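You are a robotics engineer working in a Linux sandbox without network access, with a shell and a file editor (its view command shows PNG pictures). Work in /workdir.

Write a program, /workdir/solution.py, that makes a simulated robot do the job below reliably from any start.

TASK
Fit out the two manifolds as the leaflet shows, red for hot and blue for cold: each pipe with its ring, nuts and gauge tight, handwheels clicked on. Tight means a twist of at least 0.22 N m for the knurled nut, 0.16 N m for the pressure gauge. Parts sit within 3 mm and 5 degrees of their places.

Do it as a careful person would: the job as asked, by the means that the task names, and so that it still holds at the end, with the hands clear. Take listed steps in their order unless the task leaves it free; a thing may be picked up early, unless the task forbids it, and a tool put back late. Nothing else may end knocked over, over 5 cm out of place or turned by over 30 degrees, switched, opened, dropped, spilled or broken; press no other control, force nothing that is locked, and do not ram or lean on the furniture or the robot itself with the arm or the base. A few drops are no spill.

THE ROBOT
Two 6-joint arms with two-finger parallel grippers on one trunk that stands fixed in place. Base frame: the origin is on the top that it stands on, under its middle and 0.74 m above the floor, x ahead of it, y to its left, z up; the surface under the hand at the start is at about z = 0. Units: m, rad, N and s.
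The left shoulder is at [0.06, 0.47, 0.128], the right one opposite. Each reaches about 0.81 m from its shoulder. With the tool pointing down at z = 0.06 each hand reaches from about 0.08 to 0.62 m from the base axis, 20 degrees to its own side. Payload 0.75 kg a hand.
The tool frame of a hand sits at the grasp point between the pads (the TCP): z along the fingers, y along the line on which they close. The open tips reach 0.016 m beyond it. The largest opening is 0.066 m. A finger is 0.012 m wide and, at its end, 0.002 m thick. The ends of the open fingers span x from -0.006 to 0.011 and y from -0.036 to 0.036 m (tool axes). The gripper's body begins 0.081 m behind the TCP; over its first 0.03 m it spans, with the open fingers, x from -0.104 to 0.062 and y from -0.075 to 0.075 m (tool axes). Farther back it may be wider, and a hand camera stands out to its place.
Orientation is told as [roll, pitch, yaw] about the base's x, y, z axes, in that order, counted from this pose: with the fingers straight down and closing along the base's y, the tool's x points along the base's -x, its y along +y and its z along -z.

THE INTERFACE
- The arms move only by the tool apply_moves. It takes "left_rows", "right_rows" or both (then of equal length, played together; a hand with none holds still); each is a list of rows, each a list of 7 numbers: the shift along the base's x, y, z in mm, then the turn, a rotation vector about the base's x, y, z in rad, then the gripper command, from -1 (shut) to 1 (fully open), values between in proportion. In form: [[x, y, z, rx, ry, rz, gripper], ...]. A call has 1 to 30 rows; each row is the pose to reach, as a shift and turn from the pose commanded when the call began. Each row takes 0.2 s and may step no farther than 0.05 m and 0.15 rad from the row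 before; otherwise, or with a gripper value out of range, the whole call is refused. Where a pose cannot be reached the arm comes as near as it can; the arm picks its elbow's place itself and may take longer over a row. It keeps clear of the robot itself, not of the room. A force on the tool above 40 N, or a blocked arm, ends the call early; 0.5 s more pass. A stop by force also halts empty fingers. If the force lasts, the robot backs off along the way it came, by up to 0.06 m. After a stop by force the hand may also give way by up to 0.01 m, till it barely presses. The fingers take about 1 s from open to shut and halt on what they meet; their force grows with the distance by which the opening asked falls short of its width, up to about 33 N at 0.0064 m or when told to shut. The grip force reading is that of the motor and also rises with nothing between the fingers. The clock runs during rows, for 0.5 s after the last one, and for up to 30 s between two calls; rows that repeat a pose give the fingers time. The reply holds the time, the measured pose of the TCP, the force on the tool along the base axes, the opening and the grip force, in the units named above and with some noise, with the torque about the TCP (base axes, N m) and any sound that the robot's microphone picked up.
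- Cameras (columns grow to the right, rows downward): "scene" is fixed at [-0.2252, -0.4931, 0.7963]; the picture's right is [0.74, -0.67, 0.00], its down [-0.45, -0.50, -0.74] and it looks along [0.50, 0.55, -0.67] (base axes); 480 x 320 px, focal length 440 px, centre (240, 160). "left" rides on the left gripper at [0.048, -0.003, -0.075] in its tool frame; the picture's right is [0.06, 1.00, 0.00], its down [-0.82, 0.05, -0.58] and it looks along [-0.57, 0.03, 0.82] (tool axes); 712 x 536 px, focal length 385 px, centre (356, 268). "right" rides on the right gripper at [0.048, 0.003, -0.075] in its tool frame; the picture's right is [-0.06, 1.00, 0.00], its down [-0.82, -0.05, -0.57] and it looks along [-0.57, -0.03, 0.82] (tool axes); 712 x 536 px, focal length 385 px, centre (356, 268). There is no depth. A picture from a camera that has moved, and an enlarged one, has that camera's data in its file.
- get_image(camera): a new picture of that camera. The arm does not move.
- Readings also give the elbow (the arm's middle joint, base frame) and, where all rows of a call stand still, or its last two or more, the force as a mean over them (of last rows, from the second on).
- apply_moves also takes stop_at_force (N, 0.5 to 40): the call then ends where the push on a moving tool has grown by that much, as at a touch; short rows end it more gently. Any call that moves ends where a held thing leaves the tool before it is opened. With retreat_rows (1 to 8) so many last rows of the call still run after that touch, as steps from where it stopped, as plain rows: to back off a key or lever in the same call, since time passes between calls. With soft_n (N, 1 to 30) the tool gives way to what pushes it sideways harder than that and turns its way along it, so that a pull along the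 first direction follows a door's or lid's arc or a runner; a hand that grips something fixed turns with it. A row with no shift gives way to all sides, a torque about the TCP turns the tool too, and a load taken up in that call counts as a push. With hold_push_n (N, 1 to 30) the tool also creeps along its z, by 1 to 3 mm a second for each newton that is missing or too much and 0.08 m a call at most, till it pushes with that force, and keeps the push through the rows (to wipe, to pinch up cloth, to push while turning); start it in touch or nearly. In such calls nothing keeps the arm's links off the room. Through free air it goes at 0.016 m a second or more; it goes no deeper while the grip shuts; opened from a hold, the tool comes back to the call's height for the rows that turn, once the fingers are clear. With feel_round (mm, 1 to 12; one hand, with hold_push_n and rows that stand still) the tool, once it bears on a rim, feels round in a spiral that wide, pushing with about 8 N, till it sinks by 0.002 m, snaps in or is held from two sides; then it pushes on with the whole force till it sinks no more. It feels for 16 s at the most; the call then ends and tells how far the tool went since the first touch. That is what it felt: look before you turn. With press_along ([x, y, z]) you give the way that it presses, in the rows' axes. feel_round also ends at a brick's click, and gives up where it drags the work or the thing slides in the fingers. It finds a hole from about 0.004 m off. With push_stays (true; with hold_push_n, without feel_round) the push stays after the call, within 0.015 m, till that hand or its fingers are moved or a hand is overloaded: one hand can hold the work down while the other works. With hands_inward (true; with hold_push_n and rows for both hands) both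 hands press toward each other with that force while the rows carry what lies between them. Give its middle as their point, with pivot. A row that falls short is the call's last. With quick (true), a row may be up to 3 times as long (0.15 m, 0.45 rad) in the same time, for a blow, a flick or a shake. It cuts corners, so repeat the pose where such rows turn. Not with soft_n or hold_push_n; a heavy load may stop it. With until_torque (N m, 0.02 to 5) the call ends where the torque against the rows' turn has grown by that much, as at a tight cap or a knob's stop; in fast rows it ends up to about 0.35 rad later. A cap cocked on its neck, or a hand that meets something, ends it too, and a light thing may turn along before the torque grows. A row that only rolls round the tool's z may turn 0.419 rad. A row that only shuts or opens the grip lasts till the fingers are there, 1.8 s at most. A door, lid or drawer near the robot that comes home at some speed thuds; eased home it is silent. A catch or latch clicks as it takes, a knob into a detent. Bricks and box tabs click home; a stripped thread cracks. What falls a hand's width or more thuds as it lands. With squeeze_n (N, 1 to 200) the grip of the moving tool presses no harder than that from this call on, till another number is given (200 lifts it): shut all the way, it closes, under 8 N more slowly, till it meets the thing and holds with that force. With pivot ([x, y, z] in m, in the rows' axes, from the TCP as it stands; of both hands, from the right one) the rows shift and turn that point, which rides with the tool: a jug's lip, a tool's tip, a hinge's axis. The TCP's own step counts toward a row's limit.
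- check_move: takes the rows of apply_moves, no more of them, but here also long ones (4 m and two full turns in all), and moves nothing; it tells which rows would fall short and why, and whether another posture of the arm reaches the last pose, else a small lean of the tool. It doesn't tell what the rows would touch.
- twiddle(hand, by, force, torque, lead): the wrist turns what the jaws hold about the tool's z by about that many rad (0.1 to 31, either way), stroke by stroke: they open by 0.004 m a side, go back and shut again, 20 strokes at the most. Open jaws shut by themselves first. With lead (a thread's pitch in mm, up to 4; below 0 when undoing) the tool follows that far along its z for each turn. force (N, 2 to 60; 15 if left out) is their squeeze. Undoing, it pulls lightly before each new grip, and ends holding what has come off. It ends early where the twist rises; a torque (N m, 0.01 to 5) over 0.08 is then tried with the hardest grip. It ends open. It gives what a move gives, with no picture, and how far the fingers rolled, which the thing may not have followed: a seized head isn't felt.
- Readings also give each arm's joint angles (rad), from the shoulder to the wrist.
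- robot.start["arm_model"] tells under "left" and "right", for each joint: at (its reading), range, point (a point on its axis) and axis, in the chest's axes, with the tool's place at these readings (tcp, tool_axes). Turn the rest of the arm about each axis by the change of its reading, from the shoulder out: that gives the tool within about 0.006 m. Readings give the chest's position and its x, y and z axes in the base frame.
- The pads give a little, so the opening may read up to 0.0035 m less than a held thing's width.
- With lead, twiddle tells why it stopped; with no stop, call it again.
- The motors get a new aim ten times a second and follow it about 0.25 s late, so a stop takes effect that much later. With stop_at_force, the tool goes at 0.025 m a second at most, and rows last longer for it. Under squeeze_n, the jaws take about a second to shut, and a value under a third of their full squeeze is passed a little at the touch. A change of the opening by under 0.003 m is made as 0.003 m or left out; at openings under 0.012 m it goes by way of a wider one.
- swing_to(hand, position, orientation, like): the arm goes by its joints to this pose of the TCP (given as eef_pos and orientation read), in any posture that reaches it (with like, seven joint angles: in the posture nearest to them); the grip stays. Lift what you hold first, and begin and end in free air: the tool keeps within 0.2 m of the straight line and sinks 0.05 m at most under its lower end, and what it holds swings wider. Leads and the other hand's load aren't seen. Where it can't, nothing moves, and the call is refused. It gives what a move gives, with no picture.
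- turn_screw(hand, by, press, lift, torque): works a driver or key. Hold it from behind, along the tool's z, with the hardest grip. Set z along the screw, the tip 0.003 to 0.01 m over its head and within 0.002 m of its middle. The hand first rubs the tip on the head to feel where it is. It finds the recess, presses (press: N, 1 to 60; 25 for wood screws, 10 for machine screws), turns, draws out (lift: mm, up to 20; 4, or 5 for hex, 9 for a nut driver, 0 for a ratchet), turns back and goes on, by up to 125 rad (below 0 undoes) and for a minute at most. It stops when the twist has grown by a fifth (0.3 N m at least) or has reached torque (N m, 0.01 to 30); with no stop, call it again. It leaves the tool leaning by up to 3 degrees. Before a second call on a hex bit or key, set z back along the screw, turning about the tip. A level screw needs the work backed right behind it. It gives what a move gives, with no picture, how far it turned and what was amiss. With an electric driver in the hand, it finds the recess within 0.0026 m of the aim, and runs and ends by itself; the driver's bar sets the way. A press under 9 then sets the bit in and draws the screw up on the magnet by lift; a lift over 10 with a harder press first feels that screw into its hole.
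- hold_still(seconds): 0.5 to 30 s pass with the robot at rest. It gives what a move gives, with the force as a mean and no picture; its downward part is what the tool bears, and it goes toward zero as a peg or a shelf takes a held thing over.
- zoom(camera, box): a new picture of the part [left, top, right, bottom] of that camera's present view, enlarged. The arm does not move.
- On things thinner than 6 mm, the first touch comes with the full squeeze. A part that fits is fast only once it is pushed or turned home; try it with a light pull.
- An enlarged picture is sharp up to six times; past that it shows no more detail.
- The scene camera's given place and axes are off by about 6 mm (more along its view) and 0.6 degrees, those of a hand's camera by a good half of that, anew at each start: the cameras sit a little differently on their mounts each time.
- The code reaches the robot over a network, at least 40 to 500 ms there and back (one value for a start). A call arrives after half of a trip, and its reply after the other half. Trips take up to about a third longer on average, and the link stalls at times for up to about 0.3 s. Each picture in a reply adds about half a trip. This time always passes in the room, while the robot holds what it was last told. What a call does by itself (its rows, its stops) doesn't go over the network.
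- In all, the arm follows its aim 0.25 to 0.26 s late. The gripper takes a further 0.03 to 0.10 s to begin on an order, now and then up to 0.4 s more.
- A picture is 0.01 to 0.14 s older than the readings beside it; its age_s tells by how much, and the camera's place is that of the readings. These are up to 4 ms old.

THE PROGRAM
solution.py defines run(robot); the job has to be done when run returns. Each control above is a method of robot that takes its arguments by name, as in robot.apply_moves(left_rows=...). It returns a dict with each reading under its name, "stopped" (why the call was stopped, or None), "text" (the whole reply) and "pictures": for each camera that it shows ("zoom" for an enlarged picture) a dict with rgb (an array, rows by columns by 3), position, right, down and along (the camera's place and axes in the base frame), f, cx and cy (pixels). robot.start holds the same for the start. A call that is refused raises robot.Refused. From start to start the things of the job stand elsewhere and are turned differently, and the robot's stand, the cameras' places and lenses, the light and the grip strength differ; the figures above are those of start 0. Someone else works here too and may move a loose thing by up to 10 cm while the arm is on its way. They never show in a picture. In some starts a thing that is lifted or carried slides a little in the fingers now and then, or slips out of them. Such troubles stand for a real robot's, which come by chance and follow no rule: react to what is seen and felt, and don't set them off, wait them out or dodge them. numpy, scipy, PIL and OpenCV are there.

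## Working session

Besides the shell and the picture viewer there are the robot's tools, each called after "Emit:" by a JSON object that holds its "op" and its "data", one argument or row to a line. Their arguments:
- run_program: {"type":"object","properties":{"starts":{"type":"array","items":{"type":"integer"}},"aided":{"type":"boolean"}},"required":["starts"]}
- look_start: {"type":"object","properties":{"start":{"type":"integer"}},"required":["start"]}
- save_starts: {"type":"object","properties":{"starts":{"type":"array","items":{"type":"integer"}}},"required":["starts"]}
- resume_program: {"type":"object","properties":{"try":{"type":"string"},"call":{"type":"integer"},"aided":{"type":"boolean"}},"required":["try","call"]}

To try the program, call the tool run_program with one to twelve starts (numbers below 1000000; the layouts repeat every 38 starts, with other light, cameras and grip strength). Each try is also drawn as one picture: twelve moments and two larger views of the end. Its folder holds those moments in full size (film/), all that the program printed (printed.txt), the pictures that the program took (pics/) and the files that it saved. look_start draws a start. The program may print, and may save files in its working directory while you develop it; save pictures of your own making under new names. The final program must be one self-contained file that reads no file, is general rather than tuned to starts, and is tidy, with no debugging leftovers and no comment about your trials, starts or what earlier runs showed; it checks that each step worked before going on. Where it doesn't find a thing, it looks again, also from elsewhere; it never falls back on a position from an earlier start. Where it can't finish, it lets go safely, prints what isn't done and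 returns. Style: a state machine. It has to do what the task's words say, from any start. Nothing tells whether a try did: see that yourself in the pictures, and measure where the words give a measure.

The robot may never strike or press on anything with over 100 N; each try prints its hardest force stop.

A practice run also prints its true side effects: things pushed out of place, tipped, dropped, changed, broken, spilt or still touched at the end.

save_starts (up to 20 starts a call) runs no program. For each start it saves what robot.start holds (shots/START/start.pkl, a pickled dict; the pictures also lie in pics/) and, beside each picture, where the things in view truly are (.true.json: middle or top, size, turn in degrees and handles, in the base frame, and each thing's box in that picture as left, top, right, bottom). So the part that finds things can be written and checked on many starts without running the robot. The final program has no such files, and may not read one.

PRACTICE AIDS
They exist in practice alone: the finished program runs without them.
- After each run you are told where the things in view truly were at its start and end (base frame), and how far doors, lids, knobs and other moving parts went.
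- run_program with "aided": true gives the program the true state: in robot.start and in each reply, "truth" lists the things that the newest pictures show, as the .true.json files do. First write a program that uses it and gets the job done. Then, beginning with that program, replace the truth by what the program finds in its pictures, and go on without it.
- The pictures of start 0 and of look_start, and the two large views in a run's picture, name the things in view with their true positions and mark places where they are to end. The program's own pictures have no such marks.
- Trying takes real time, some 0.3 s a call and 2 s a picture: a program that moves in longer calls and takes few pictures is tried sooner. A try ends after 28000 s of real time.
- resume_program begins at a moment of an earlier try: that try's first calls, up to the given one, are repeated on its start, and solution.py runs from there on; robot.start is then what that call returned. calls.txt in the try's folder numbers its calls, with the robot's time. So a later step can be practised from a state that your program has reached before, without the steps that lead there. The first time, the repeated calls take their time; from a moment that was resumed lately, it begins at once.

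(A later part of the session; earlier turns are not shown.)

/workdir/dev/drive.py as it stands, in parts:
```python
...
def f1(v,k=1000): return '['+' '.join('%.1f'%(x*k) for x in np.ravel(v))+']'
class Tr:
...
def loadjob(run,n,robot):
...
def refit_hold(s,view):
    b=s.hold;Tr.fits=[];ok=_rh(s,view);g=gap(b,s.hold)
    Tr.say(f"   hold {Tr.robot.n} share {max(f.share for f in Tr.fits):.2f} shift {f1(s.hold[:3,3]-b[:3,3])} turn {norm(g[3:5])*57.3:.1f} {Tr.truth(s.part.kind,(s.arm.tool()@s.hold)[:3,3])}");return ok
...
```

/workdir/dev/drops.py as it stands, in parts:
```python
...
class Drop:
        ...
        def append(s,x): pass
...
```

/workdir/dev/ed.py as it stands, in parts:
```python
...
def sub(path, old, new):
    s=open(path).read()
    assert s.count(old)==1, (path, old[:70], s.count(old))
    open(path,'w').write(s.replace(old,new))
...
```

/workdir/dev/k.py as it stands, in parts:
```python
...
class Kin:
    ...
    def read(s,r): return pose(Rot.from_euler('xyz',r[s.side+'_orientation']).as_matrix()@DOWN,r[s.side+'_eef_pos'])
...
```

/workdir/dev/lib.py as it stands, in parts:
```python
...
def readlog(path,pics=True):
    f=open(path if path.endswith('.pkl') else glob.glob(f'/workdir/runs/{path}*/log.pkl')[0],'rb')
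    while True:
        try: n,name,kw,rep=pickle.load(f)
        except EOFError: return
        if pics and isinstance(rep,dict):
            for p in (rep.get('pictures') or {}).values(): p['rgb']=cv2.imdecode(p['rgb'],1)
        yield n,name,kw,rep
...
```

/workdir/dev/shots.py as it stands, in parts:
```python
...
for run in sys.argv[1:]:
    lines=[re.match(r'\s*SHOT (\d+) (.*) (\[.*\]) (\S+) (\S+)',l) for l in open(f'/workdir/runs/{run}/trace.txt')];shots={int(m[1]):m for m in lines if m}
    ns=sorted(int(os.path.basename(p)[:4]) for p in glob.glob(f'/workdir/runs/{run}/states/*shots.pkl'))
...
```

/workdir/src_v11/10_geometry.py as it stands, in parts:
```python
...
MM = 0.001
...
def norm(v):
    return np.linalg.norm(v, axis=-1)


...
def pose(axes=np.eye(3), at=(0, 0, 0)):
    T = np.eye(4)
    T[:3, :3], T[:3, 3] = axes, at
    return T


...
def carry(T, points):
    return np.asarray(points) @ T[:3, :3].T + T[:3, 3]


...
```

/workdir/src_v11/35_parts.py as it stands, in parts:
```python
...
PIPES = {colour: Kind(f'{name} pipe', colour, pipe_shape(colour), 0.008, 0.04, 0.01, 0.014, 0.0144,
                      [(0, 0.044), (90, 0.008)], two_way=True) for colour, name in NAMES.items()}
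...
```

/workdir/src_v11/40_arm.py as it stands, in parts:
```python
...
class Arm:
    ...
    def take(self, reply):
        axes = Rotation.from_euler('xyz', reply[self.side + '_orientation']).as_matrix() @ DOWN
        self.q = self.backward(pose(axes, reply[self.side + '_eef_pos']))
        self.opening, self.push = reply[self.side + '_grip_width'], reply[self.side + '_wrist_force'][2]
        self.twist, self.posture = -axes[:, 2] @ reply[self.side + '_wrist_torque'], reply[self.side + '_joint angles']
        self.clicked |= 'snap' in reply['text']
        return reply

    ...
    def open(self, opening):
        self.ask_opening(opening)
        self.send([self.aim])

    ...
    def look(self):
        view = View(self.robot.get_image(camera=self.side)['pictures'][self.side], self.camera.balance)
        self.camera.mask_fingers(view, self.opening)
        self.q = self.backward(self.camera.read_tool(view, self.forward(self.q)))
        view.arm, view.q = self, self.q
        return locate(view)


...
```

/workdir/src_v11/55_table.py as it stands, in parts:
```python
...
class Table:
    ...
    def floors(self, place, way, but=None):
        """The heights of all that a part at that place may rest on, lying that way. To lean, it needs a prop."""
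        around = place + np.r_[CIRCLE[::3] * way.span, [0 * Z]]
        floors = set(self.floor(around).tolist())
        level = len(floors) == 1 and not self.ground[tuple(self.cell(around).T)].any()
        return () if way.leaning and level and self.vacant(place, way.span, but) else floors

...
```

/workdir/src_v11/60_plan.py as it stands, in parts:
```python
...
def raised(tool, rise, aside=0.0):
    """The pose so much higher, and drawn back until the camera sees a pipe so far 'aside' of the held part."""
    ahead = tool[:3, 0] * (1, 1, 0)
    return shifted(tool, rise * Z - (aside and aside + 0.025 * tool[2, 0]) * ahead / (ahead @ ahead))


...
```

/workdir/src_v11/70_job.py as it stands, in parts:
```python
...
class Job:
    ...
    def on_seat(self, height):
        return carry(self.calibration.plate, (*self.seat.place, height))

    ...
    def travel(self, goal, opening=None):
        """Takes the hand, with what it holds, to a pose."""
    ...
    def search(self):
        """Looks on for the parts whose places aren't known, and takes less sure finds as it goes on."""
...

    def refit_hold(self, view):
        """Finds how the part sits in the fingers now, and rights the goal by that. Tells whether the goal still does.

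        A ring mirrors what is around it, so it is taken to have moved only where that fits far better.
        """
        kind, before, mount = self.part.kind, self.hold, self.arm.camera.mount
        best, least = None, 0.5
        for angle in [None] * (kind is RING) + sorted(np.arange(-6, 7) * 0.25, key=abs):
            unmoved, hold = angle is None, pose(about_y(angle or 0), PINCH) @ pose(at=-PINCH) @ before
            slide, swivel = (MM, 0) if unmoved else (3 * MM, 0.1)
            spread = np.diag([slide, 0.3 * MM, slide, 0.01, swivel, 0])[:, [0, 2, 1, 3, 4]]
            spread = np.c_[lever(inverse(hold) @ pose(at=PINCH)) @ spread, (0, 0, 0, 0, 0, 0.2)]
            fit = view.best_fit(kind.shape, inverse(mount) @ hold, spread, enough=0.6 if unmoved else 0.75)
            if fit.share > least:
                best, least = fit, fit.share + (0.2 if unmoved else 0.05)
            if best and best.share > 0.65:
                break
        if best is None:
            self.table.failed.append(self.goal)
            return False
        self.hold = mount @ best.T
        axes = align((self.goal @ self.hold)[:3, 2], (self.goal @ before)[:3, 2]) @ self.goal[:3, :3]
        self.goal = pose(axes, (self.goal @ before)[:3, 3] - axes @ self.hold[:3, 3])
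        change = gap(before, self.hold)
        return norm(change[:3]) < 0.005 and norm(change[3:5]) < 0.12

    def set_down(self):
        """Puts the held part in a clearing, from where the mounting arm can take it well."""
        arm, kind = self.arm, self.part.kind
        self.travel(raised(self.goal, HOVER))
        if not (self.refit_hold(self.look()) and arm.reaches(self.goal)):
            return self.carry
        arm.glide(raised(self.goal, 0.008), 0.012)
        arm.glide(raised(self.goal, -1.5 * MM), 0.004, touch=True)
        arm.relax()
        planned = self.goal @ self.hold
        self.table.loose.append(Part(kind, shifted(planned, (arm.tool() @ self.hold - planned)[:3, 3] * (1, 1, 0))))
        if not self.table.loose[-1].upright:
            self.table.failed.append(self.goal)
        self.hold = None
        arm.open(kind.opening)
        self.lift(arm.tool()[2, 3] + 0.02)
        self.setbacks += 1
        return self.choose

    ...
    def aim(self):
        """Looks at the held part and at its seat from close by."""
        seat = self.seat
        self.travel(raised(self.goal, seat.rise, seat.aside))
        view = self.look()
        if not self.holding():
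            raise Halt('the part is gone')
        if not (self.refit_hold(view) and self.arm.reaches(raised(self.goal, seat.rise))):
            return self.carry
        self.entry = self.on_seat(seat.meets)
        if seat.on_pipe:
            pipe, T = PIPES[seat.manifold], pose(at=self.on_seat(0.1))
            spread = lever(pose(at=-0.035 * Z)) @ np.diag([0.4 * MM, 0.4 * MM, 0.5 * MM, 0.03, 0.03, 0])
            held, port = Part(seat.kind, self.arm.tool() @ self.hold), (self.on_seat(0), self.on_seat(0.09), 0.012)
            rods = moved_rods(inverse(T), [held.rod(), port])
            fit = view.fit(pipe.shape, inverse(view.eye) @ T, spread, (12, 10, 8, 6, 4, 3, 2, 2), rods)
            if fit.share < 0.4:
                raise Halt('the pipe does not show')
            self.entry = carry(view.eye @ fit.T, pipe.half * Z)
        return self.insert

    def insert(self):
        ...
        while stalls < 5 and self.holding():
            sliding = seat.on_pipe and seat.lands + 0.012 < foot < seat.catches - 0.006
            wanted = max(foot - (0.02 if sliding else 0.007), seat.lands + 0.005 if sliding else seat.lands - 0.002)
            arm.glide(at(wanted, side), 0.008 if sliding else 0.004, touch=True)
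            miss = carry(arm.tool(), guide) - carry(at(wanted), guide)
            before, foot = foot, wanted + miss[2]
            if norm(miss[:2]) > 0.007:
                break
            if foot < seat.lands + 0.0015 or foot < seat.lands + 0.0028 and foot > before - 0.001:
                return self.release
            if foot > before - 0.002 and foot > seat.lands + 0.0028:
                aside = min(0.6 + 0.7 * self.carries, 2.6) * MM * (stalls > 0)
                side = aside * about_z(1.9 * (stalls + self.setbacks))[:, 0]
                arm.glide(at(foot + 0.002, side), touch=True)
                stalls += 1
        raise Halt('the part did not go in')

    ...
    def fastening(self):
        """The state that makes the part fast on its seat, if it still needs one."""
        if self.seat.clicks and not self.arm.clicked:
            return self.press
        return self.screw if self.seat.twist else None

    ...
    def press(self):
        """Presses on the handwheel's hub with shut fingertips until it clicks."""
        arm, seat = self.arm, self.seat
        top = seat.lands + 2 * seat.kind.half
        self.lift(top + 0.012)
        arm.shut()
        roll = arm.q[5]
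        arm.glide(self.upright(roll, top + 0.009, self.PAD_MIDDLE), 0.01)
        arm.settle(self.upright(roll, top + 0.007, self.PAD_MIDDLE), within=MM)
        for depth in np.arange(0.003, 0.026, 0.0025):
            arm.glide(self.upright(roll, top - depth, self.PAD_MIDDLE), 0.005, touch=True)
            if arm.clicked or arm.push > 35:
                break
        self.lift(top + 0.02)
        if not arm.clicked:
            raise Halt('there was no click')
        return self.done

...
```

View /workdir/v/a.png

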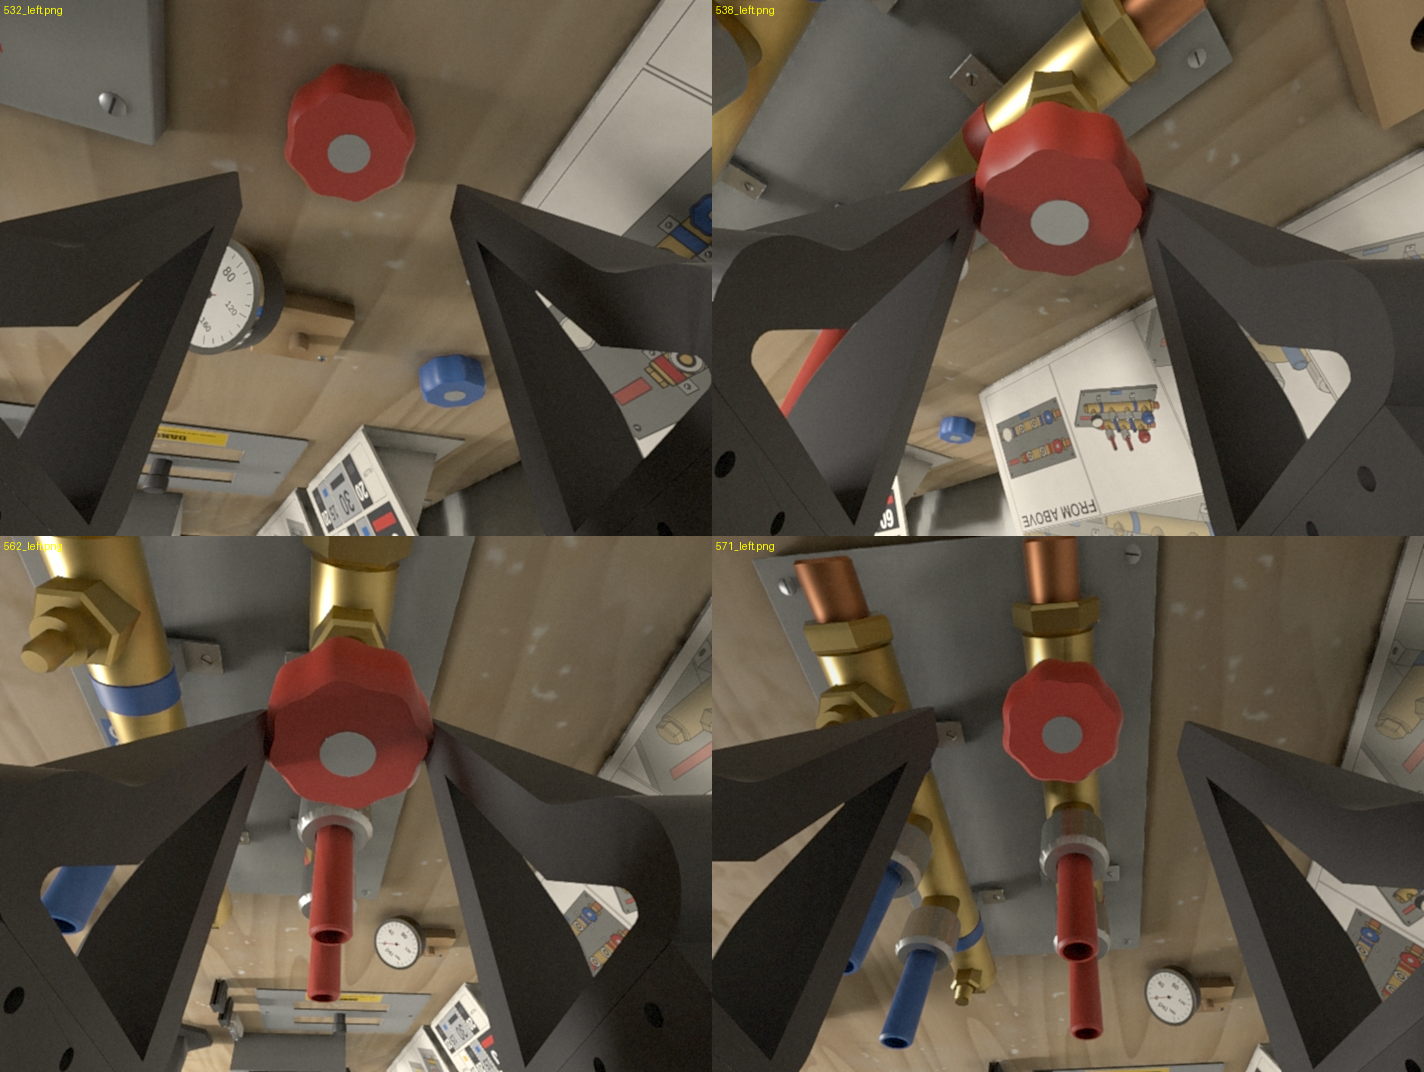

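```bash
cd /workdir; cat dev/ed.py; grep -n "clicked\|\.clicks\|floors(" -r src dev/*.py | grep -v "^dev/ed" | cut -c1-170; cat src/20_vision.py | sed -n 1,260p
```

```text
V,F,P,A,S,T,L,J=['/workdir/src/'+n+'.py' for n in '20_vision 30_fixture 35_parts 40_arm 50_survey 55_table 60_plan 70_job'.split()]
def sub(path, old, new):
    s=open(path).read()
    assert s.count(old)==1, (path, old[:70], s.count(old))
    open(path,'w').write(s.replace(old,new))
def between(path, a, b, new):
    s=open(path).read()
    assert s.count(a)==1,(a,s.count(a))
    i=s.index(a);j=s.index(b,i+len(a))
    open(path,'w').write(s[:i]+new+s[j:])
src/40_arm.py:97:        self.grip, self.doubt, self.adrift, self.clicked = 1.0, np.zeros(6), True, False
src/40_arm.py:169:        self.clicked |= 'snap' in reply['text']
src/35_parts.py:107:        self.on_pipe, self.clicks = kind in (RING, NUT), kind in WHEELS.values()
src/70_job.py:40:        self.mounter.clicked = False
src/70_job.py:421:        if self.seat.clicks and not self.arm.clicked:
src/70_job.py:484:            if arm.clicked or arm.push > 35:
src/70_job.py:487:        if not arm.clicked:
src/55_table.py:95:    def floors(self, place, way, but=None):
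src/55_table.py:226:                if area(place) and floor in self.floors(place, way) and self.vacant(place) and not blends:
src/55_table.py:254:            for floor in self.floors(part.at, way, part):
dev/drive.py:39:UPGRADE={"job.arms":{"clicked":False},"job.table.loose":{"inspected":False}}
dev/e1.py:151:sub(J,"            self.fastened = 'snap' in","            clicked = 'snap' in")
dev/e1.py:152:sub(J,"if self.fastened or arm.push > 35","if clicked or arm.push > 35")
dev/e1.py:153:sub(J,"        if not self.fastened:\n            raise Halt('there was no click')","        if not clicked:\n            raise Halt('there was no click')")
# ---------------------------------------------------------------- shapes and pictures

BLUE, RED, GOLD, LIGHT, DARK, GREY, COPPER, ANY = range(8)
ROUGH = 8  # added to an edge's colour: good for finding a thing, but not for measuring where it is


def hues(rgb):
    """How much there is of each of the colours BLUE to COPPER, nearly whatever the light's strength."""
    r, g, b = np.moveaxis(rgb, -1, 0)
    total = r + g + b + 25
    light = 0.3 * np.log(total)
    blue, red = (b - r) / total, (r - g) / total
    return np.stack([blue, red, 1.5 * (g - b) / total, light, -light, -1.5 * abs(blue), 1.5 * red])


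def label(rgb):
    """For each pixel, a bit for each colour that it clearly has."""
    blue, red, gold, light, _, grey, _ = hues(cv2.GaussianBlur(rgb, (0, 0), 0.7))
    light = np.exp((light - np.median(light[:180:4, ::4])) / 0.3)
    plain = grey > -0.08
    marks = [blue > 0.1, (red > 0.25) & (gold < 0.11), (gold > 0.19) & (red < 0.13), plain & (light > 0.95),
             light < 0.5 + 0.3 * plain, plain & (light > 0.4), (red > 0.115) & (gold > 0.07) & (gold > 0.3 * red)]
    return sum(mark.astype(np.uint8) << bit for bit, mark in enumerate(marks))


def hidden(points, eye, rods, slack=0.4 * MM):
    """Which of the points the solid rods (end, end, radius) hide from the eye."""
    covered = np.zeros(len(points), bool)
    rays = eye - points
    for a, b, radius in rods:
        length = norm(b - a)
        axis = (b - a) / length
        height, climb = (points - a) @ axis, rays @ axis + 1e-12
        off, drift = points - a - height[:, None] * axis, rays - climb[:, None] * axis
        enter, leave = (slack - height) / climb, (length - slack - height) / climb
        first, last = np.maximum(np.minimum(enter, leave), 0), np.minimum(np.maximum(enter, leave), 1)
        nearest = np.clip(-(off * drift).sum(1) / ((drift * drift).sum(1) + 1e-12), first, last)
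        covered |= (first < last) & (norm(off + nearest[:, None] * drift) < radius - slack)
    return covered


class Shape:
    """A thing's edges, as rows: place, tangent, the way to the side with less of a colour, that colour, and facing.

    An edge counts only from directions whose cosine with its facing is at least the facing's length.
    'blur' is how far to each side of an edge the colours are sure to be those of the thing and of its background.
    'spins' are the turns about z from which to try a fit.
    """

    def __init__(self, blur=0.8 * MM):
        self.blur, self.spins = blur, (0,)
        self.fixed, self.sides, self.rims, self.rods = np.zeros((0, 13)), [], [], []

    @staticmethod
    def rows(places, tangents, outward, colour, facing=0):
        tangents, outward, facing = (np.broadcast_to(each, places.shape) for each in (tangents, outward, facing))
        return np.c_[places, tangents, outward, np.full(len(places), colour), facing]

    def line(self, a, b, outward, colour, count):
        places = np.linspace(a, b, 2 * count + 1)[1::2]
        self.fixed = np.r_[self.fixed, self.rows(places, unit(np.subtract(b, a)), outward, colour)]

    def circle(self, centre, axis, radius, colour, count, outward=(1, 0), facing=(0, 0)):
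        """The outward direction and the facing are given as their parts along the radius and along the axis."""
        angles = (np.arange(count) + 0.5) * 2 * np.pi / count
        radial = np.c_[np.cos(angles), np.sin(angles), 0 * angles] @ align(Z, axis).T
        outward, facing = (across * radial + along * axis for across, along in (outward, facing))
        rows = self.rows(centre + radius * radial, np.cross(axis, radial), outward, colour, facing)
        self.fixed = np.r_[self.fixed, rows]

    def panel(self, x0, x1, y0, y1, z, colour, spacing):
        corners = np.array([(x0, y0, z), (x1, y0, z), (x1, y1, z), (x0, y1, z)])
        for a, b in zip(corners, np.roll(corners, -1, 0)):
            self.line(a, b, np.cross(unit(b - a), Z), colour, int(norm(b - a) / spacing))

    def flanks(self, a, b, radius, colour, count):
        self.sides.append((np.array(a, float), np.array(b, float), radius, colour, count))

    def outline(self, low, high, radius, colour, count, bore=False, ripple=0.0):
        """What stands out against the background of a cylinder along z, or of a bore; 'ripple' gives it eight lobes."""
        angles = (np.arange(count)[:, None] + 0.5) * 2 * np.pi / count
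        radial = np.cos(angles) * X + np.sin(angles) * Y
        places = radial * (radius + ripple * np.cos(8 * angles))
        walls = unit(radial + np.cross(Z, radial) * np.sin(8 * angles) * 8 * ripple / radius)
        for z, other in ((low, high), (high, low)):
            self.rims.append((places + z * Z, -walls if bore else walls, other - z, colour, bore))
        if ripple:
            self.spins = (-np.pi / 12, 0, np.pi / 12)
        elif not bore:
            self.flanks(low * Z, high * Z, radius, colour, int(count * (high - low) / (2 * np.pi * radius)) + 1)

    def rod(self, a, b, radius):
        self.rods.append((np.array(a, float), np.array(b, float), radius))

    def edges(self, eye, rods=()):
        """The edge points that show from the eye."""
        facing = self.fixed[:, 10:]
        found = [self.fixed[((unit(eye - self.fixed[:, :3]) - facing) * facing).sum(1) >= 0]]
        for a, b, radius, colour, count in self.sides:
            axis = unit(b - a)
            toward = eye - a - axis * ((eye - a) @ axis)
            near = min(radius / (norm(toward) + 1e-9), 1)
            for side in (1, -1):
                out = near * unit(toward) + side * np.sqrt(1 - near * near) * np.cross(axis, unit(toward))
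                found.append(self.rows(np.linspace(a, b, 2 * count + 1)[1::2] + radius * out, axis, out, colour))
        for places, walls, depth, colour, bore in self.rims:
            face, rays = -np.sign(depth) * Z, eye - places
            shown = (rays @ face > 0) != ((rays * walls).sum(1) > 0)
            if bore and rays[0] @ face < 0:
                shown &= norm((places + rays * depth / rays[:, 2:])[:, :2]) < norm(places[0, :2])
            found.append(self.rows(places, np.cross(Z, walls), walls + face, colour)[shown])
        found = np.vstack(found)
        return found[~hidden(found[:, :3], eye, self.rods + list(rods))]


def moved_rods(T, rods):
    return [(carry(T, a), carry(T, b), radius) for a, b, radius in rods]


class Fit:
    """A shape's pose in the camera, what the picture tells of it, and the share of its edges that were found."""

    def __init__(self, T, certainty, found, expected):
        self.T, self.certainty, self.found, self.share = T, certainty, found, found / max(expected, 1)


class View:
    """One picture. 'free' marks the pixels that the fingers leave open."""

    def __init__(self, picture, balance=1.0):
        self.raw, self.balance = np.asarray(picture['rgb'], np.uint8), np.float32(balance)
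        self.labels = label(self.rgb)
        self.f, self.centre = picture['f'], np.array([picture['cx'], picture['cy']]) - 0.5
        axes = np.array([picture['right'], picture['down'], picture['along']]).T
        self.given = pose(Rotation.from_matrix(axes).as_matrix(), picture['position'])
        self.free = np.ones(self.raw.shape[:2], np.uint8)

    @property
    def rgb(self):
        return self.raw * self.balance

    def pixel(self, points):
        return points[..., :2] / np.maximum(points[..., 2:], 1e-3) * self.f + self.centre

    def ray(self, pixels):
        return np.concatenate([(pixels - self.centre) / self.f, np.ones(np.shape(pixels)[:-1] + (1,))], -1)

    @staticmethod
    def sample(image, pixels):
        """The image's values at the nearest pixels; zero outside it."""
        u, v = np.moveaxis(np.round(np.clip(pixels, -9, 9999)).astype(int), -1, 0)
        height, width = image.shape[:2]
        inside = (u > 2) & (u < width - 3) & (v > 2) & (v < height - 3)
        values = image[v.clip(0, height - 1), u.clip(0, width - 1)]
        return values * (inside if image.ndim == 2 else inside[..., None])

    def sees(self, pixels):
        return self.sample(self.free, pixels) > 0

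    def project(self, T, edges):
        """Camera points, pixels and outward normals in the picture of edges whose frame lies at T."""
        points = carry(T, edges[:, :3])
        pixels = self.pixel(points)
        along, out = (self.pixel(points + 1e-4 * edges[:, k:k + 3] @ T[:3, :3].T) - pixels for k in (3, 6))
        normals = unit(np.c_[along[:, 1], -along[:, 0]])
        return points, pixels, normals * np.where((normals * out).sum(1) < 0, -1, 1)[:, None]

    def probe(self, pixels, normals, colours, reach):
        """For each pixel, the offset along its normal of the best edge of its colour, and that edge's strength."""
        steps = np.arange(-np.ceil(reach) - 3, reach + 3.01, 0.5)
        places = pixels[:, None] + steps[:, None] * normals[:, None]
        aside = np.c_[-normals[:, 1], normals[:, 0]][:, None]
        lanes = np.vstack([places + k * aside for k in (-1.2, 0, 1.2)]).astype(np.float32)
        strips = cv2.remap(self.rgb, lanes, None, cv2.INTER_LINEAR, borderMode=cv2.BORDER_REPLICATE)
        strips = strips.reshape(3, len(pixels), -1, 3).mean(0)
        levels = hues(strips)
        drops = levels[..., 3:-7] - levels[..., 7:-3]
        drops = np.concatenate([drops, np.sqrt((drops[:4] ** 2).sum(0))[None]])
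        rows = np.arange(len(pixels))
        drop = drops[colours.astype(int), rows]
        peaks = np.zeros_like(drop)
        peaks[:, 1:-1] = drop[:, 1:-1] * ((drop[:, 1:-1] >= drop[:, :-2]) & (drop[:, 1:-1] > drop[:, 2:]))
        best = np.argmax(np.minimum(peaks, 0.1 + 0.3 * peaks) * np.exp(-(steps[5:-5] / reach) ** 2), 1)
        window = strips[rows[:, None], best[:, None] + np.arange(11)]
        before = window[:, :3].mean(1, keepdims=True)
        change = window[:, 8:].mean(1, keepdims=True) - before
        passed = ((window[:, 3:8] - before) * change).sum(-1) / ((change ** 2).sum(-1) + 1e-6)
        return steps[best + 5] + 1.25 - 0.5 * passed.clip(-0.1, 1.1).sum(1), peaks[rows, best]

    def fit(self, shape, T, spread, reaches=(8, 6, 4, 3, 2, 2), rods=(), start=None):
        """Fits a shape that is thought to lie at T in the camera. The columns of 'spread' are its likely nudges."""
        z = np.zeros(spread.shape[1]) if start is None else start
        for reach in reaches:
            now = T @ nudge(spread @ z)
            edges = shape.edges(inverse(now)[:3, 3], rods)
            edges = edges[edges[:, 9] < ROUGH]
            points, pixels, normals = self.project(now, edges)
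            seen = self.sees(pixels) & (points[:, 2] > 0.02)
            if seen.sum() < 6:
                return Fit(T, np.zeros((6, 6)), 0, 0)
            edges, points, normals = edges[seen], points[seen], normals[seen]
            offsets, strengths = self.probe(pixels[seen], normals, edges[:, 9], reach)
            weights = np.clip(strengths / 0.06 - 0.4, 0, 1) / (1 + (offsets / (0.3 * reach)) ** 2)
            slopes = np.c_[normals, -(normals * points[:, :2]).sum(1) / points[:, 2]] * self.f / points[:, 2:]
            slopes = slopes @ now[:3, :3]
            J = np.c_[slopes, np.cross(edges[:, :3], slopes)]
            certainty = J.T @ (J * weights[:, None])
            z = z + np.linalg.solve(spread.T @ certainty @ spread + np.eye(len(z)),
                                    1.2 * (spread.T @ (J.T @ (weights * offsets)) - z))
        return Fit(T @ nudge(spread @ z), certainty, ((abs(offsets) < 1.2) & (strengths > 0.035)).sum(), len(edges))

    def best_fit(self, shape, T, spread, rods=(), enough=0.75):
        """Fits from T, and from nudges along the spread's first two columns, until enough of the shape is found."""
        best = Fit(T, np.zeros((6, 6)), 0, 0)
        for steps in sorted(grid(*[np.arange(-2, 3) * 0.8] * 2), key=norm)[:21]:
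            for spin in shape.spins:
                spun = pose(about_z(spin))
                fit = self.fit(shape, T @ spun, lever(spun.T) @ spread, rods=moved_rods(spun.T, rods),
                               start=np.r_[steps, np.zeros(spread.shape[1] - 2)])
                best = max(best, fit, key=lambda each: each.share)
            if best.share > enough:
                break
        return best

    def paint(self, colour):
        """A map of the pixels that clearly have that colour."""
        return (self.labels >> colour) & self.free

    def match(self, shape, T, shifts, rods=()):
        """For the shape at T, and so shifted in the camera: how many of its edges show, and part their colour."""
        edges = shape.edges(inverse(T)[:3, 3], rods)
        edges = edges[edges[:, 9] != ANY]
        points, _, normals = self.project(T, edges)
        pixels = self.pixel(points + shifts[:, None])
        step = normals * (1 + shape.blur * self.f / T[2, 3])
        colours = edges[:, 9].astype(int) % ROUGH
        inner, outer = (self.sample(self.labels, pixels + side * step) >> colours for side in (-1, 1))
        shown = self.sees(pixels)
        return shown.sum(1), (shown & (inner & ~outer & 1)).sum(1)
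```

```bash
cd /workdir/dev; python - <<'P'
from ed import *
sub(T,'''    def floors(self, place, way, but=None):
        """The heights of all that a part at that place may rest on, lying that way. To lean, it needs a prop."""
''','''    def floors(self, place, kind, way, but=None):
        """The heights of all that a part at that place may rest on, lying that way.

        An upright pipe stands in a hole of the rack, not on its top. To lean, a part needs a prop.
        """
        if kind in PIPES.values() and way.angle == 0:
            return (0,)
''')
sub(T,"floor in self.floors(place, way)","floor in self.floors(place, kind, way)")
sub(T,"self.floors(part.at, way, part)","self.floors(part.at, kind, way, part)")
sub(A,"self.grip, self.doubt, self.adrift, self.clicked = 1.0, np.zeros(6), True, False","self.grip, self.doubt, self.adrift, self.clicks = 1.0, np.zeros(6), True, 0")
sub(A,"self.clicked |= 'snap' in reply['text']","self.clicks += 'snap' in reply['text']")
sub(J,"        self.mounter.clicked = False\n","")
sub(J,'''        if self.seat.clicks and not self.arm.clicked:
            return self.press
        return self.screw if self.seat.twist else None
''','''        return self.press if self.seat.clicks else self.screw if self.seat.twist else None
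''')
sub(J,"if it still needs one","if it needs one")
sub(J,'''        """Presses on the handwheel's hub with shut fingertips until it clicks."""
        arm, seat = self.arm, self.seat
        top = seat.lands + 2 * seat.kind.half
''','''        """Presses on the handwheel's hub with shut fingertips until it clicks, unless it did so as it was put on."""
        arm, seat = self.arm, self.seat
        top, clicks = seat.lands + 2 * seat.kind.half, arm.clicks
''')
sub(J,"if arm.clicked or arm.push > 35:","if arm.clicks > clicks or arm.push > 35:")
sub(J,"        if not arm.clicked:\n","        if not arm.clicks:\n")
sub(J,'''            if foot < seat.lands + 0.0015 or foot < seat.lands + 0.0028 and foot > before - 0.001:
                return self.release
''','''            if foot < seat.lands + (0.0028 if foot > before - 0.001 else 0.0015) or seat.clicks and arm.clicks:
                return self.release
''')
sub(J,'''        self.travel(raised(self.goal, seat.rise, seat.aside))
        view = self.look()
''','''        self.travel(raised(self.goal, seat.rise, seat.aside))
        view, self.arm.clicks = self.look(), 0
''')
sub('drive.py','{"clicked":False}','{"clicks":0}')
P
cat > holdtest.py <<'P'
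"""refit_hold on logged aim pictures with a wrong prior (as after a slide), and the pipe fit's share"""
from drive import *
import re
class R:
    n=0;last={'time':0};Refused=Exception
    def get_image(s,camera): return s.pic
r=R();Tr.robot=r;os.environ['S']='carry'
def cases(globs):
    for run in sorted(sum((glob.glob(f'/workdir/runs/{g}') for g in globs),[])):
        if not os.path.exists(run+'/trace.txt'): continue
        t=open(run+'/trace.txt').read();ns={int(m[2]):int(m[1]) for m in re.finditer(r'(\d+) t\d+ AIM l \n(?:   nosight.*\n)?   hold (\d+)',t)}
        prev=None
        for n,name,kw,rep in readlog(run+'/log.pkl',False):
            if n in ns:
                for p in rep['pictures'].values(): p['rgb']=cv2.imdecode(p['rgb'],1)
                yield os.path.basename(run),ns[n],n,prev,rep
            if isinstance(rep,dict) and name!='get_image': prev=rep
def prepare(run,n0,prev,rep):
    job,_=loadjob(run,n0,r);job.carry();job.arm.take(prev);r.pic=rep;return job,job.look()
if __name__=='__main__':
    mode=sys.argv[1]
    for run,n0,n,prev,rep in cases(sys.argv[2:]):
        job,view=prepare(run,n0,prev,rep);seat=job.seat
        if mode=='pipefit' and seat.on_pipe:
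            job.travel=lambda *a,**k:None;job.look=lambda:view
            try: nxt=job.aim().__name__
            except Halt as e: nxt='HALT'
            f=Tr.fits[-1];print(run[:11],n,seat.name[:18],nxt,'%.2f'%f.share,f.found,f1(job.entry-job.on_seat(seat.meets)),flush=True)
        if mode=='slide' and 'pipe' in seat.kind.name:
            job.refit_hold(view);true,goal=job.hold,job.goal;out=[]
            for d in (-8,5,8,12,20):
                job.hold,job.goal=true@pose(at=d*MM*Z),goal;ok=job.refit_hold(view)
                if not ok: ok=job.refit_hold(view)
                out.append('%d:%s%.1f'%(d,'' if ok else 'X',norm(carry(job.hold,-.04*Z)-carry(true,-.04*Z))*1000))
            print(run[:11],n,*out,flush=True)
P
(timeout 500 python holdtest.py slide '039_start[1567]*' '042_*' > /tmp/slide.txt 2>&1 &) ; timeout 500 python holdtest.py pipefit '039_start[1567]*' '042_*' '037_*' > /tmp/pipefit.txt 2>&1; cat /tmp/slide.txt; wc -l /tmp/pipefit.txt; sort -k9,9 /tmp/pipefit.txt | awk '{for(i=1;i<=NF;i++) if($i=="insert"||$i=="HALT"||$i=="carry") print $(i+1), $0}' | sort -n | head -14
```

```text
039_start18 39 -8:4.6 5:3.9 8:4.1 12:4.0 20:X9.0
039_start18 61 -8:0.4 5:0.1 8:0.1 12:X0.2 20:0.2
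039_start18 81 -8:0.1 5:3.4 8:3.7 12:3.5 20:X1.4
039_start18 100 -8:0.4 5:3.1 8:3.4 12:3.9 20:4.0
039_start57 47 -8:0.3 5:0.7 8:0.2 12:0.3 20:X1.2
039_start57 63 -8:0.0 5:0.3 8:0.0 12:0.2 20:X4.2
039_start57 80 -8:0.1 5:3.3 8:3.7 12:0.7 20:X1.8
039_start57 96 -8:0.1 5:0.2 8:0.0 12:0.2 20:X1.9
039_start65 43 -8:1.1 5:3.8 8:4.0 12:0.4 20:0.7
039_start65 61 -8:0.4 5:0.3 8:0.1 12:0.3 20:X0.4
039_start65 77 -8:0.2 5:3.1 8:3.4 12:0.1 20:0.2
039_start65 97 -8:0.1 5:3.4 8:3.6 12:X0.6 20:X0.4
039_start68 42 -8:3.3 5:3.5 8:4.0 12:0.5 20:X0.7
039_start68 67 -8:3.3 5:0.2 8:0.1 12:X0.2 20:X0.7
039_start68 90 -8:5.4 5:3.2 8:3.4 12:0.1 20:X0.6
039_start68 112 -8:0.2 5:1.4 8:0.9 12:1.4 20:X20.0
039_start76 38 -8:3.8 5:4.2 8:0.2 12:0.2 20:X1.6
039_start76 58 -8:4.6 5:2.1 8:0.1 12:0.1 20:X3.8
148 /tmp/pipefit.txt
0.48 042_start99 139 ring on the hot ma insert 0.48 32 [0.5 -0.3 0.3]
0.50 037_start18 156 ring on the cold m insert 0.50 34 [-0.4 0.3 0.1]
0.52 039_start65 121 ring on the hot ma insert 0.52 34 [-0.1 -0.4 0.2]
0.53 037_start65 181 ring on the cold m insert 0.53 36 [0.2 -0.5 0.1]
0.53 037_start68 159 ring on the hot ma insert 0.53 36 [-0.1 -0.1 0.3]
0.53 042_start99 178 ring on the cold m insert 0.53 36 [-0.6 0.0 0.1]
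0.60 037_start58 368 nut on the cold ma insert 0.60 6 [0.2 0.0 0.0]
0.60 039_start57 192 ring on the cold m insert 0.60 35 [-0.2 -0.6 0.1]
0.62 037_start58 136 ring on the hot ma insert 0.62 41 [0.7 -0.3 0.4]
0.64 037_start58 117 ring on the hot ma insert 0.64 41 [0.0 -0.3 0.3]
0.67 037_start65 203 nut on the hot man insert 0.67 42 [-0.2 -0.3 0.1]
0.67 042_start99 200 nut on the hot man insert 0.67 42 [0.2 0.4 0.2]
0.68 037_start55 269 nut on the hot man insert 0.68 43 [-0.2 0.3 0.1]
0.68 037_start56 169 ring on the cold m insert 0.68 34 [-0.2 -0.5 0.1]
```

```bash
cd /workdir/dev; cat > holdtest2.py <<'P'
from holdtest import *
import inspect as I,textwrap
src=open('/workdir/src/70_job.py').read();a=src.index('    def refit_hold');b=src.index('    def set_down');body=textwrap.dedent(src[a:b])
variants={'now':body,'e9':body.replace('else 0.75','else 0.9'),'e85':body.replace('else 0.75','else 0.85')}
fns={}
for k,v in variants.items(): d={};exec(v,lib.__dict__,d);fns[k]=d['refit_hold']
kind=sys.argv[1]
for run,n0,n,prev,rep in cases(sys.argv[2:]):
    if not re.search(rf'{n0} t\d+ AIM l \n(?:   nosight.*\n)?   hold {n}',open(f'/workdir/runs/{run}/trace.txt').read()): continue
    t=open(f'/workdir/runs/{run}/trace.txt').read();k=re.findall(r'CHOOSE \w (.*) on the',t[:t.index(f'   hold {n} ')])[-1]
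    if kind not in k: continue
    job,view=prepare(run,n0,prev,rep);h0,goal=job.hold,job.goal;fns['now'](job,view);true=job.hold;half=job.part.kind.half
    line=f'{run[:11]} {n:3d}'
    for name,fn in fns.items():
        line+=f' |{name}'
        for d in (0,-6,5,8,12):
            job.hold,job.goal=(h0 if d==0 else true@pose(at=d*MM*Z)),goal;Tr.fits=[];ok=fn(job,view)
            if not ok: ok=fn(job,view)
            line+=' %s%.1f'%('' if ok else 'X',norm(carry(job.hold,-half*Z)-carry(true,-half*Z))*1000)
        line+=' s%.2f'%max(f.share for f in Tr.fits)
    print(line,flush=True)
P
(timeout 400 python holdtest2.py pipe '039_start[167]*' > /tmp/s1.txt 2>&1 &) ; timeout 400 python holdtest2.py pipe '042_*' '039_start57' > /tmp/s2.txt 2>&1; sleep 20; cat /tmp/s1.txt /tmp/s2.txt
```

```text
039_start18  39 |now 0.0 3.6 3.9 4.1 4.0 s0.76 |e9 0.0 0.0 0.2 0.1 0.3 s0.89 |e85 0.0 0.0 0.2 0.1 0.4 s0.87
039_start18  61 |now 0.0 0.2 0.1 0.1 X0.2 s0.88 |e9 0.0 0.6 0.0 0.4 X0.2 s0.88 |e85 0.0 0.2 0.1 0.1 X0.2 s0.88
039_start18  81 |now 0.0 1.3 3.4 3.7 3.5 s0.84 |e9 0.0 0.1 0.2 0.1 0.2 s0.91 |e85 0.0 0.1 3.4 3.5 3.5 s0.86
039_start18 100 |now 0.0 1.2 3.1 3.4 3.9 s0.77 |e9 0.0 0.0 0.3 0.1 X0.3 s0.91 |e85 0.0 1.2 0.3 0.1 X0.3 s0.91
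039_start65  43 |now 0.0 0.1 3.8 4.0 0.4 s0.92 |e9 0.0 0.1 0.6 0.3 0.4 s0.92 |e85 0.0 0.1 0.7 0.4 0.4 s0.92
039_start65  61 |now 0.0 3.9 0.3 0.1 0.3 s0.91 |e9 0.0 0.1 0.3 0.1 0.3 s0.91 |e85 0.0 0.1 0.3 0.1 0.3 s0.91
039_start65  77 |now 0.0 2.0 3.1 3.4 0.1 s0.89 |e9 0.2 1.1 0.2 0.1 0.1 s0.91 |e85 0.0 0.1 0.2 0.1 0.1 s0.89
039_start65  97 |now 0.0 1.3 3.4 3.6 X0.6 s0.88 |e9 1.0 1.0 0.4 0.6 X0.3 s0.90 |e85 0.0 1.3 0.3 0.1 X0.6 s0.88
039_start68  42 |now 0.0 3.2 3.5 4.0 0.5 s0.88 |e9 0.0 0.2 0.9 0.6 0.5 s0.88 |e85 0.0 0.1 0.9 0.6 0.5 s0.88
039_start68  67 |now 0.0 3.2 0.2 0.1 X0.2 s0.95 |e9 0.0 0.1 0.2 0.1 X0.2 s0.95 |e85 0.0 0.1 0.2 0.1 X0.2 s0.95
039_start68  90 |now 0.0 3.6 3.2 3.4 0.1 s0.91 |e9 0.0 0.1 0.2 0.1 0.1 s0.91 |e85 0.0 0.1 0.2 0.1 0.1 s0.91
039_start68 112 |now 0.0 0.0 1.4 0.9 1.4 s0.84 |e9 0.0 0.0 0.5 0.2 1.4 s0.84 |e85 0.0 0.0 0.5 0.7 1.4 s0.84
039_start76  38 |now 0.0 3.6 4.2 0.2 0.2 s0.90 |e9 0.0 0.0 0.5 0.2 0.2 s0.90 |e85 0.0 0.0 0.5 0.2 0.2 s0.90
039_start76  58 |now 0.0 1.1 2.1 0.1 0.1 s0.90 |e9 0.0 0.0 0.2 0.0 0.1 s0.90 |e85 0.0 1.1 0.2 0.0 0.1 s0.90
039_start76  76 |now 0.0 1.6 2.9 3.7 1.0 s0.82 |e9 0.6 0.7 3.4 0.5 0.3 s0.87 |e85 0.6 0.1 3.4 0.0 0.3 s0.87
039_start76  92 |now 0.0 0.0 3.1 3.5 0.1 s0.91 |e9 0.0 0.0 0.1 0.0 0.1 s0.91 |e85 0.0 0.0 0.1 0.0 0.1 s0.91
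039_start77  48 |now 0.0 3.6 4.0 0.1 0.6 s0.86 |e9 0.0 0.0 0.4 0.1 0.3 s0.88 |e85 0.0 0.0 0.4 0.1 0.6 s0.86
039_start77  70 |now 0.0 2.6 0.5 0.2 0.5 s0.86 |e9 0.0 0.1 0.4 0.1 0.3 s0.88 |e85 0.0 0.1 0.4 0.2 0.5 s0.86
039_start77  92 |now 0.0 1.1 3.6 3.9 0.6 s0.87 |e9 0.4 0.5 0.6 0.1 0.4 s0.87 |e85 0.0 1.1 0.6 0.4 0.6 s0.87
039_start77 109 |now 0.0 2.8 3.1 3.4 X0.2 s0.88 |e9 0.0 0.0 0.2 0.1 X0.2 s0.88 |e85 0.0 0.0 0.2 0.1 X0.2 s0.88
039_start57  47 |now 0.0 1.4 0.7 0.2 0.3 s0.79 |e9 0.9 0.8 0.2 0.4 0.6 s0.85 |e85 0.9 0.8 0.2 0.4 0.6 s0.85
039_start57  63 |now 0.0 1.5 0.3 0.0 0.2 s0.88 |e9 0.2 0.2 0.2 0.0 0.2 s0.89 |e85 0.0 1.5 0.3 0.0 0.2 s0.88
039_start57  80 |now 0.0 2.7 3.3 3.7 0.7 s0.91 |e9 0.0 0.1 0.3 0.1 0.7 s0.91 |e85 0.0 0.1 0.3 0.1 0.7 s0.91
039_start57  96 |now 0.0 0.1 0.2 0.0 0.2 s0.91 |e9 0.0 0.1 0.2 0.0 0.2 s0.91 |e85 0.0 0.1 0.2 0.0 0.2 s0.91
042_start79  38 |now 0.0 1.1 0.4 0.1 0.3 s0.95 |e9 0.4 1.1 0.4 0.5 0.3 s0.95 |e85 0.0 1.1 0.4 0.1 0.3 s0.95
042_start79  57 |now 0.0 3.8 0.3 3.7 0.2 s0.89 |e9 0.0 0.5 0.3 0.1 0.3 s0.89 |e85 0.0 0.1 0.3 0.1 0.3 s0.89
042_start82  38 |now 0.0 3.6 3.2 3.3 3.0 s0.83 |e9 0.3 0.1 0.2 0.0 0.1 s0.87 |e85 0.0 0.1 0.2 0.1 0.2 s0.87
042_start82  59 |now 0.0 2.3 0.1 0.0 0.0 s0.85 |e9 0.2 0.3 0.1 0.3 0.3 s0.87 |e85 0.2 0.6 0.1 0.3 0.3 s0.87
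042_start96  38 |now 0.0 0.0 0.1 0.1 0.1 s0.74 |e9 0.0 0.0 0.1 0.1 0.1 s0.74 |e85 0.0 0.0 0.1 0.1 0.1 s0.74
042_start96  60 |now 0.0 0.1 0.1 0.1 0.1 s0.89 |e9 0.1 0.0 0.1 0.1 0.1 s0.89 |e85 0.0 0.1 0.1 0.1 0.1 s0.89
042_start98  40 |now 0.0 0.1 0.2 0.1 0.3 s0.89 |e9 0.0 0.1 0.2 0.4 0.2 s0.89 |e85 0.0 0.1 0.2 0.1 0.3 s0.89
042_start98  58 |now 0.0 2.0 1.5 0.2 0.2 s0.93 |e9 0.0 0.0 0.5 0.1 0.2 s0.93 |e85 0.0 0.0 0.5 0.1 0.2 s0.93
042_start98  77 |now 0.0 1.7 2.6 0.4 0.3 s0.89 |e9 0.0 0.4 0.3 0.5 0.3 s0.89 |e85 0.0 0.0 0.3 0.1 0.3 s0.89
042_start98  97 |now 0.0 2.2 3.0 3.3 0.1 s0.90 |e9 0.0 0.0 0.1 0.0 0.1 s0.90 |e85 0.0 1.9 0.1 3.3 0.1 s0.90
042_start99  52 |now 0.0 2.0 0.3 4.0 4.0 s0.76 |e9 0.6 0.5 0.3 0.2 0.4 s0.85 |e85 0.6 0.5 0.3 0.2 0.4 s0.85
042_start99  68 |now 0.0 1.7 0.4 0.2 0.2 s0.91 |e9 0.5 0.2 0.4 0.2 0.2 s0.91 |e85 0.0 0.2 0.4 0.2 0.2 s0.91
042_start99  86 |now 0.0 0.1 0.3 0.1 0.3 s0.92 |e9 0.0 0.1 0.3 0.1 0.3 s0.92 |e85 0.0 0.1 0.3 0.1 0.3 s0.92
042_start99 102 |now 0.0 2.3 0.6 0.2 0.4 s0.87 |e9 0.0 0.1 0.2 0.0 0.2 s0.89 |e85 0.0 0.1 0.4 0.1 0.4 s0.87
```

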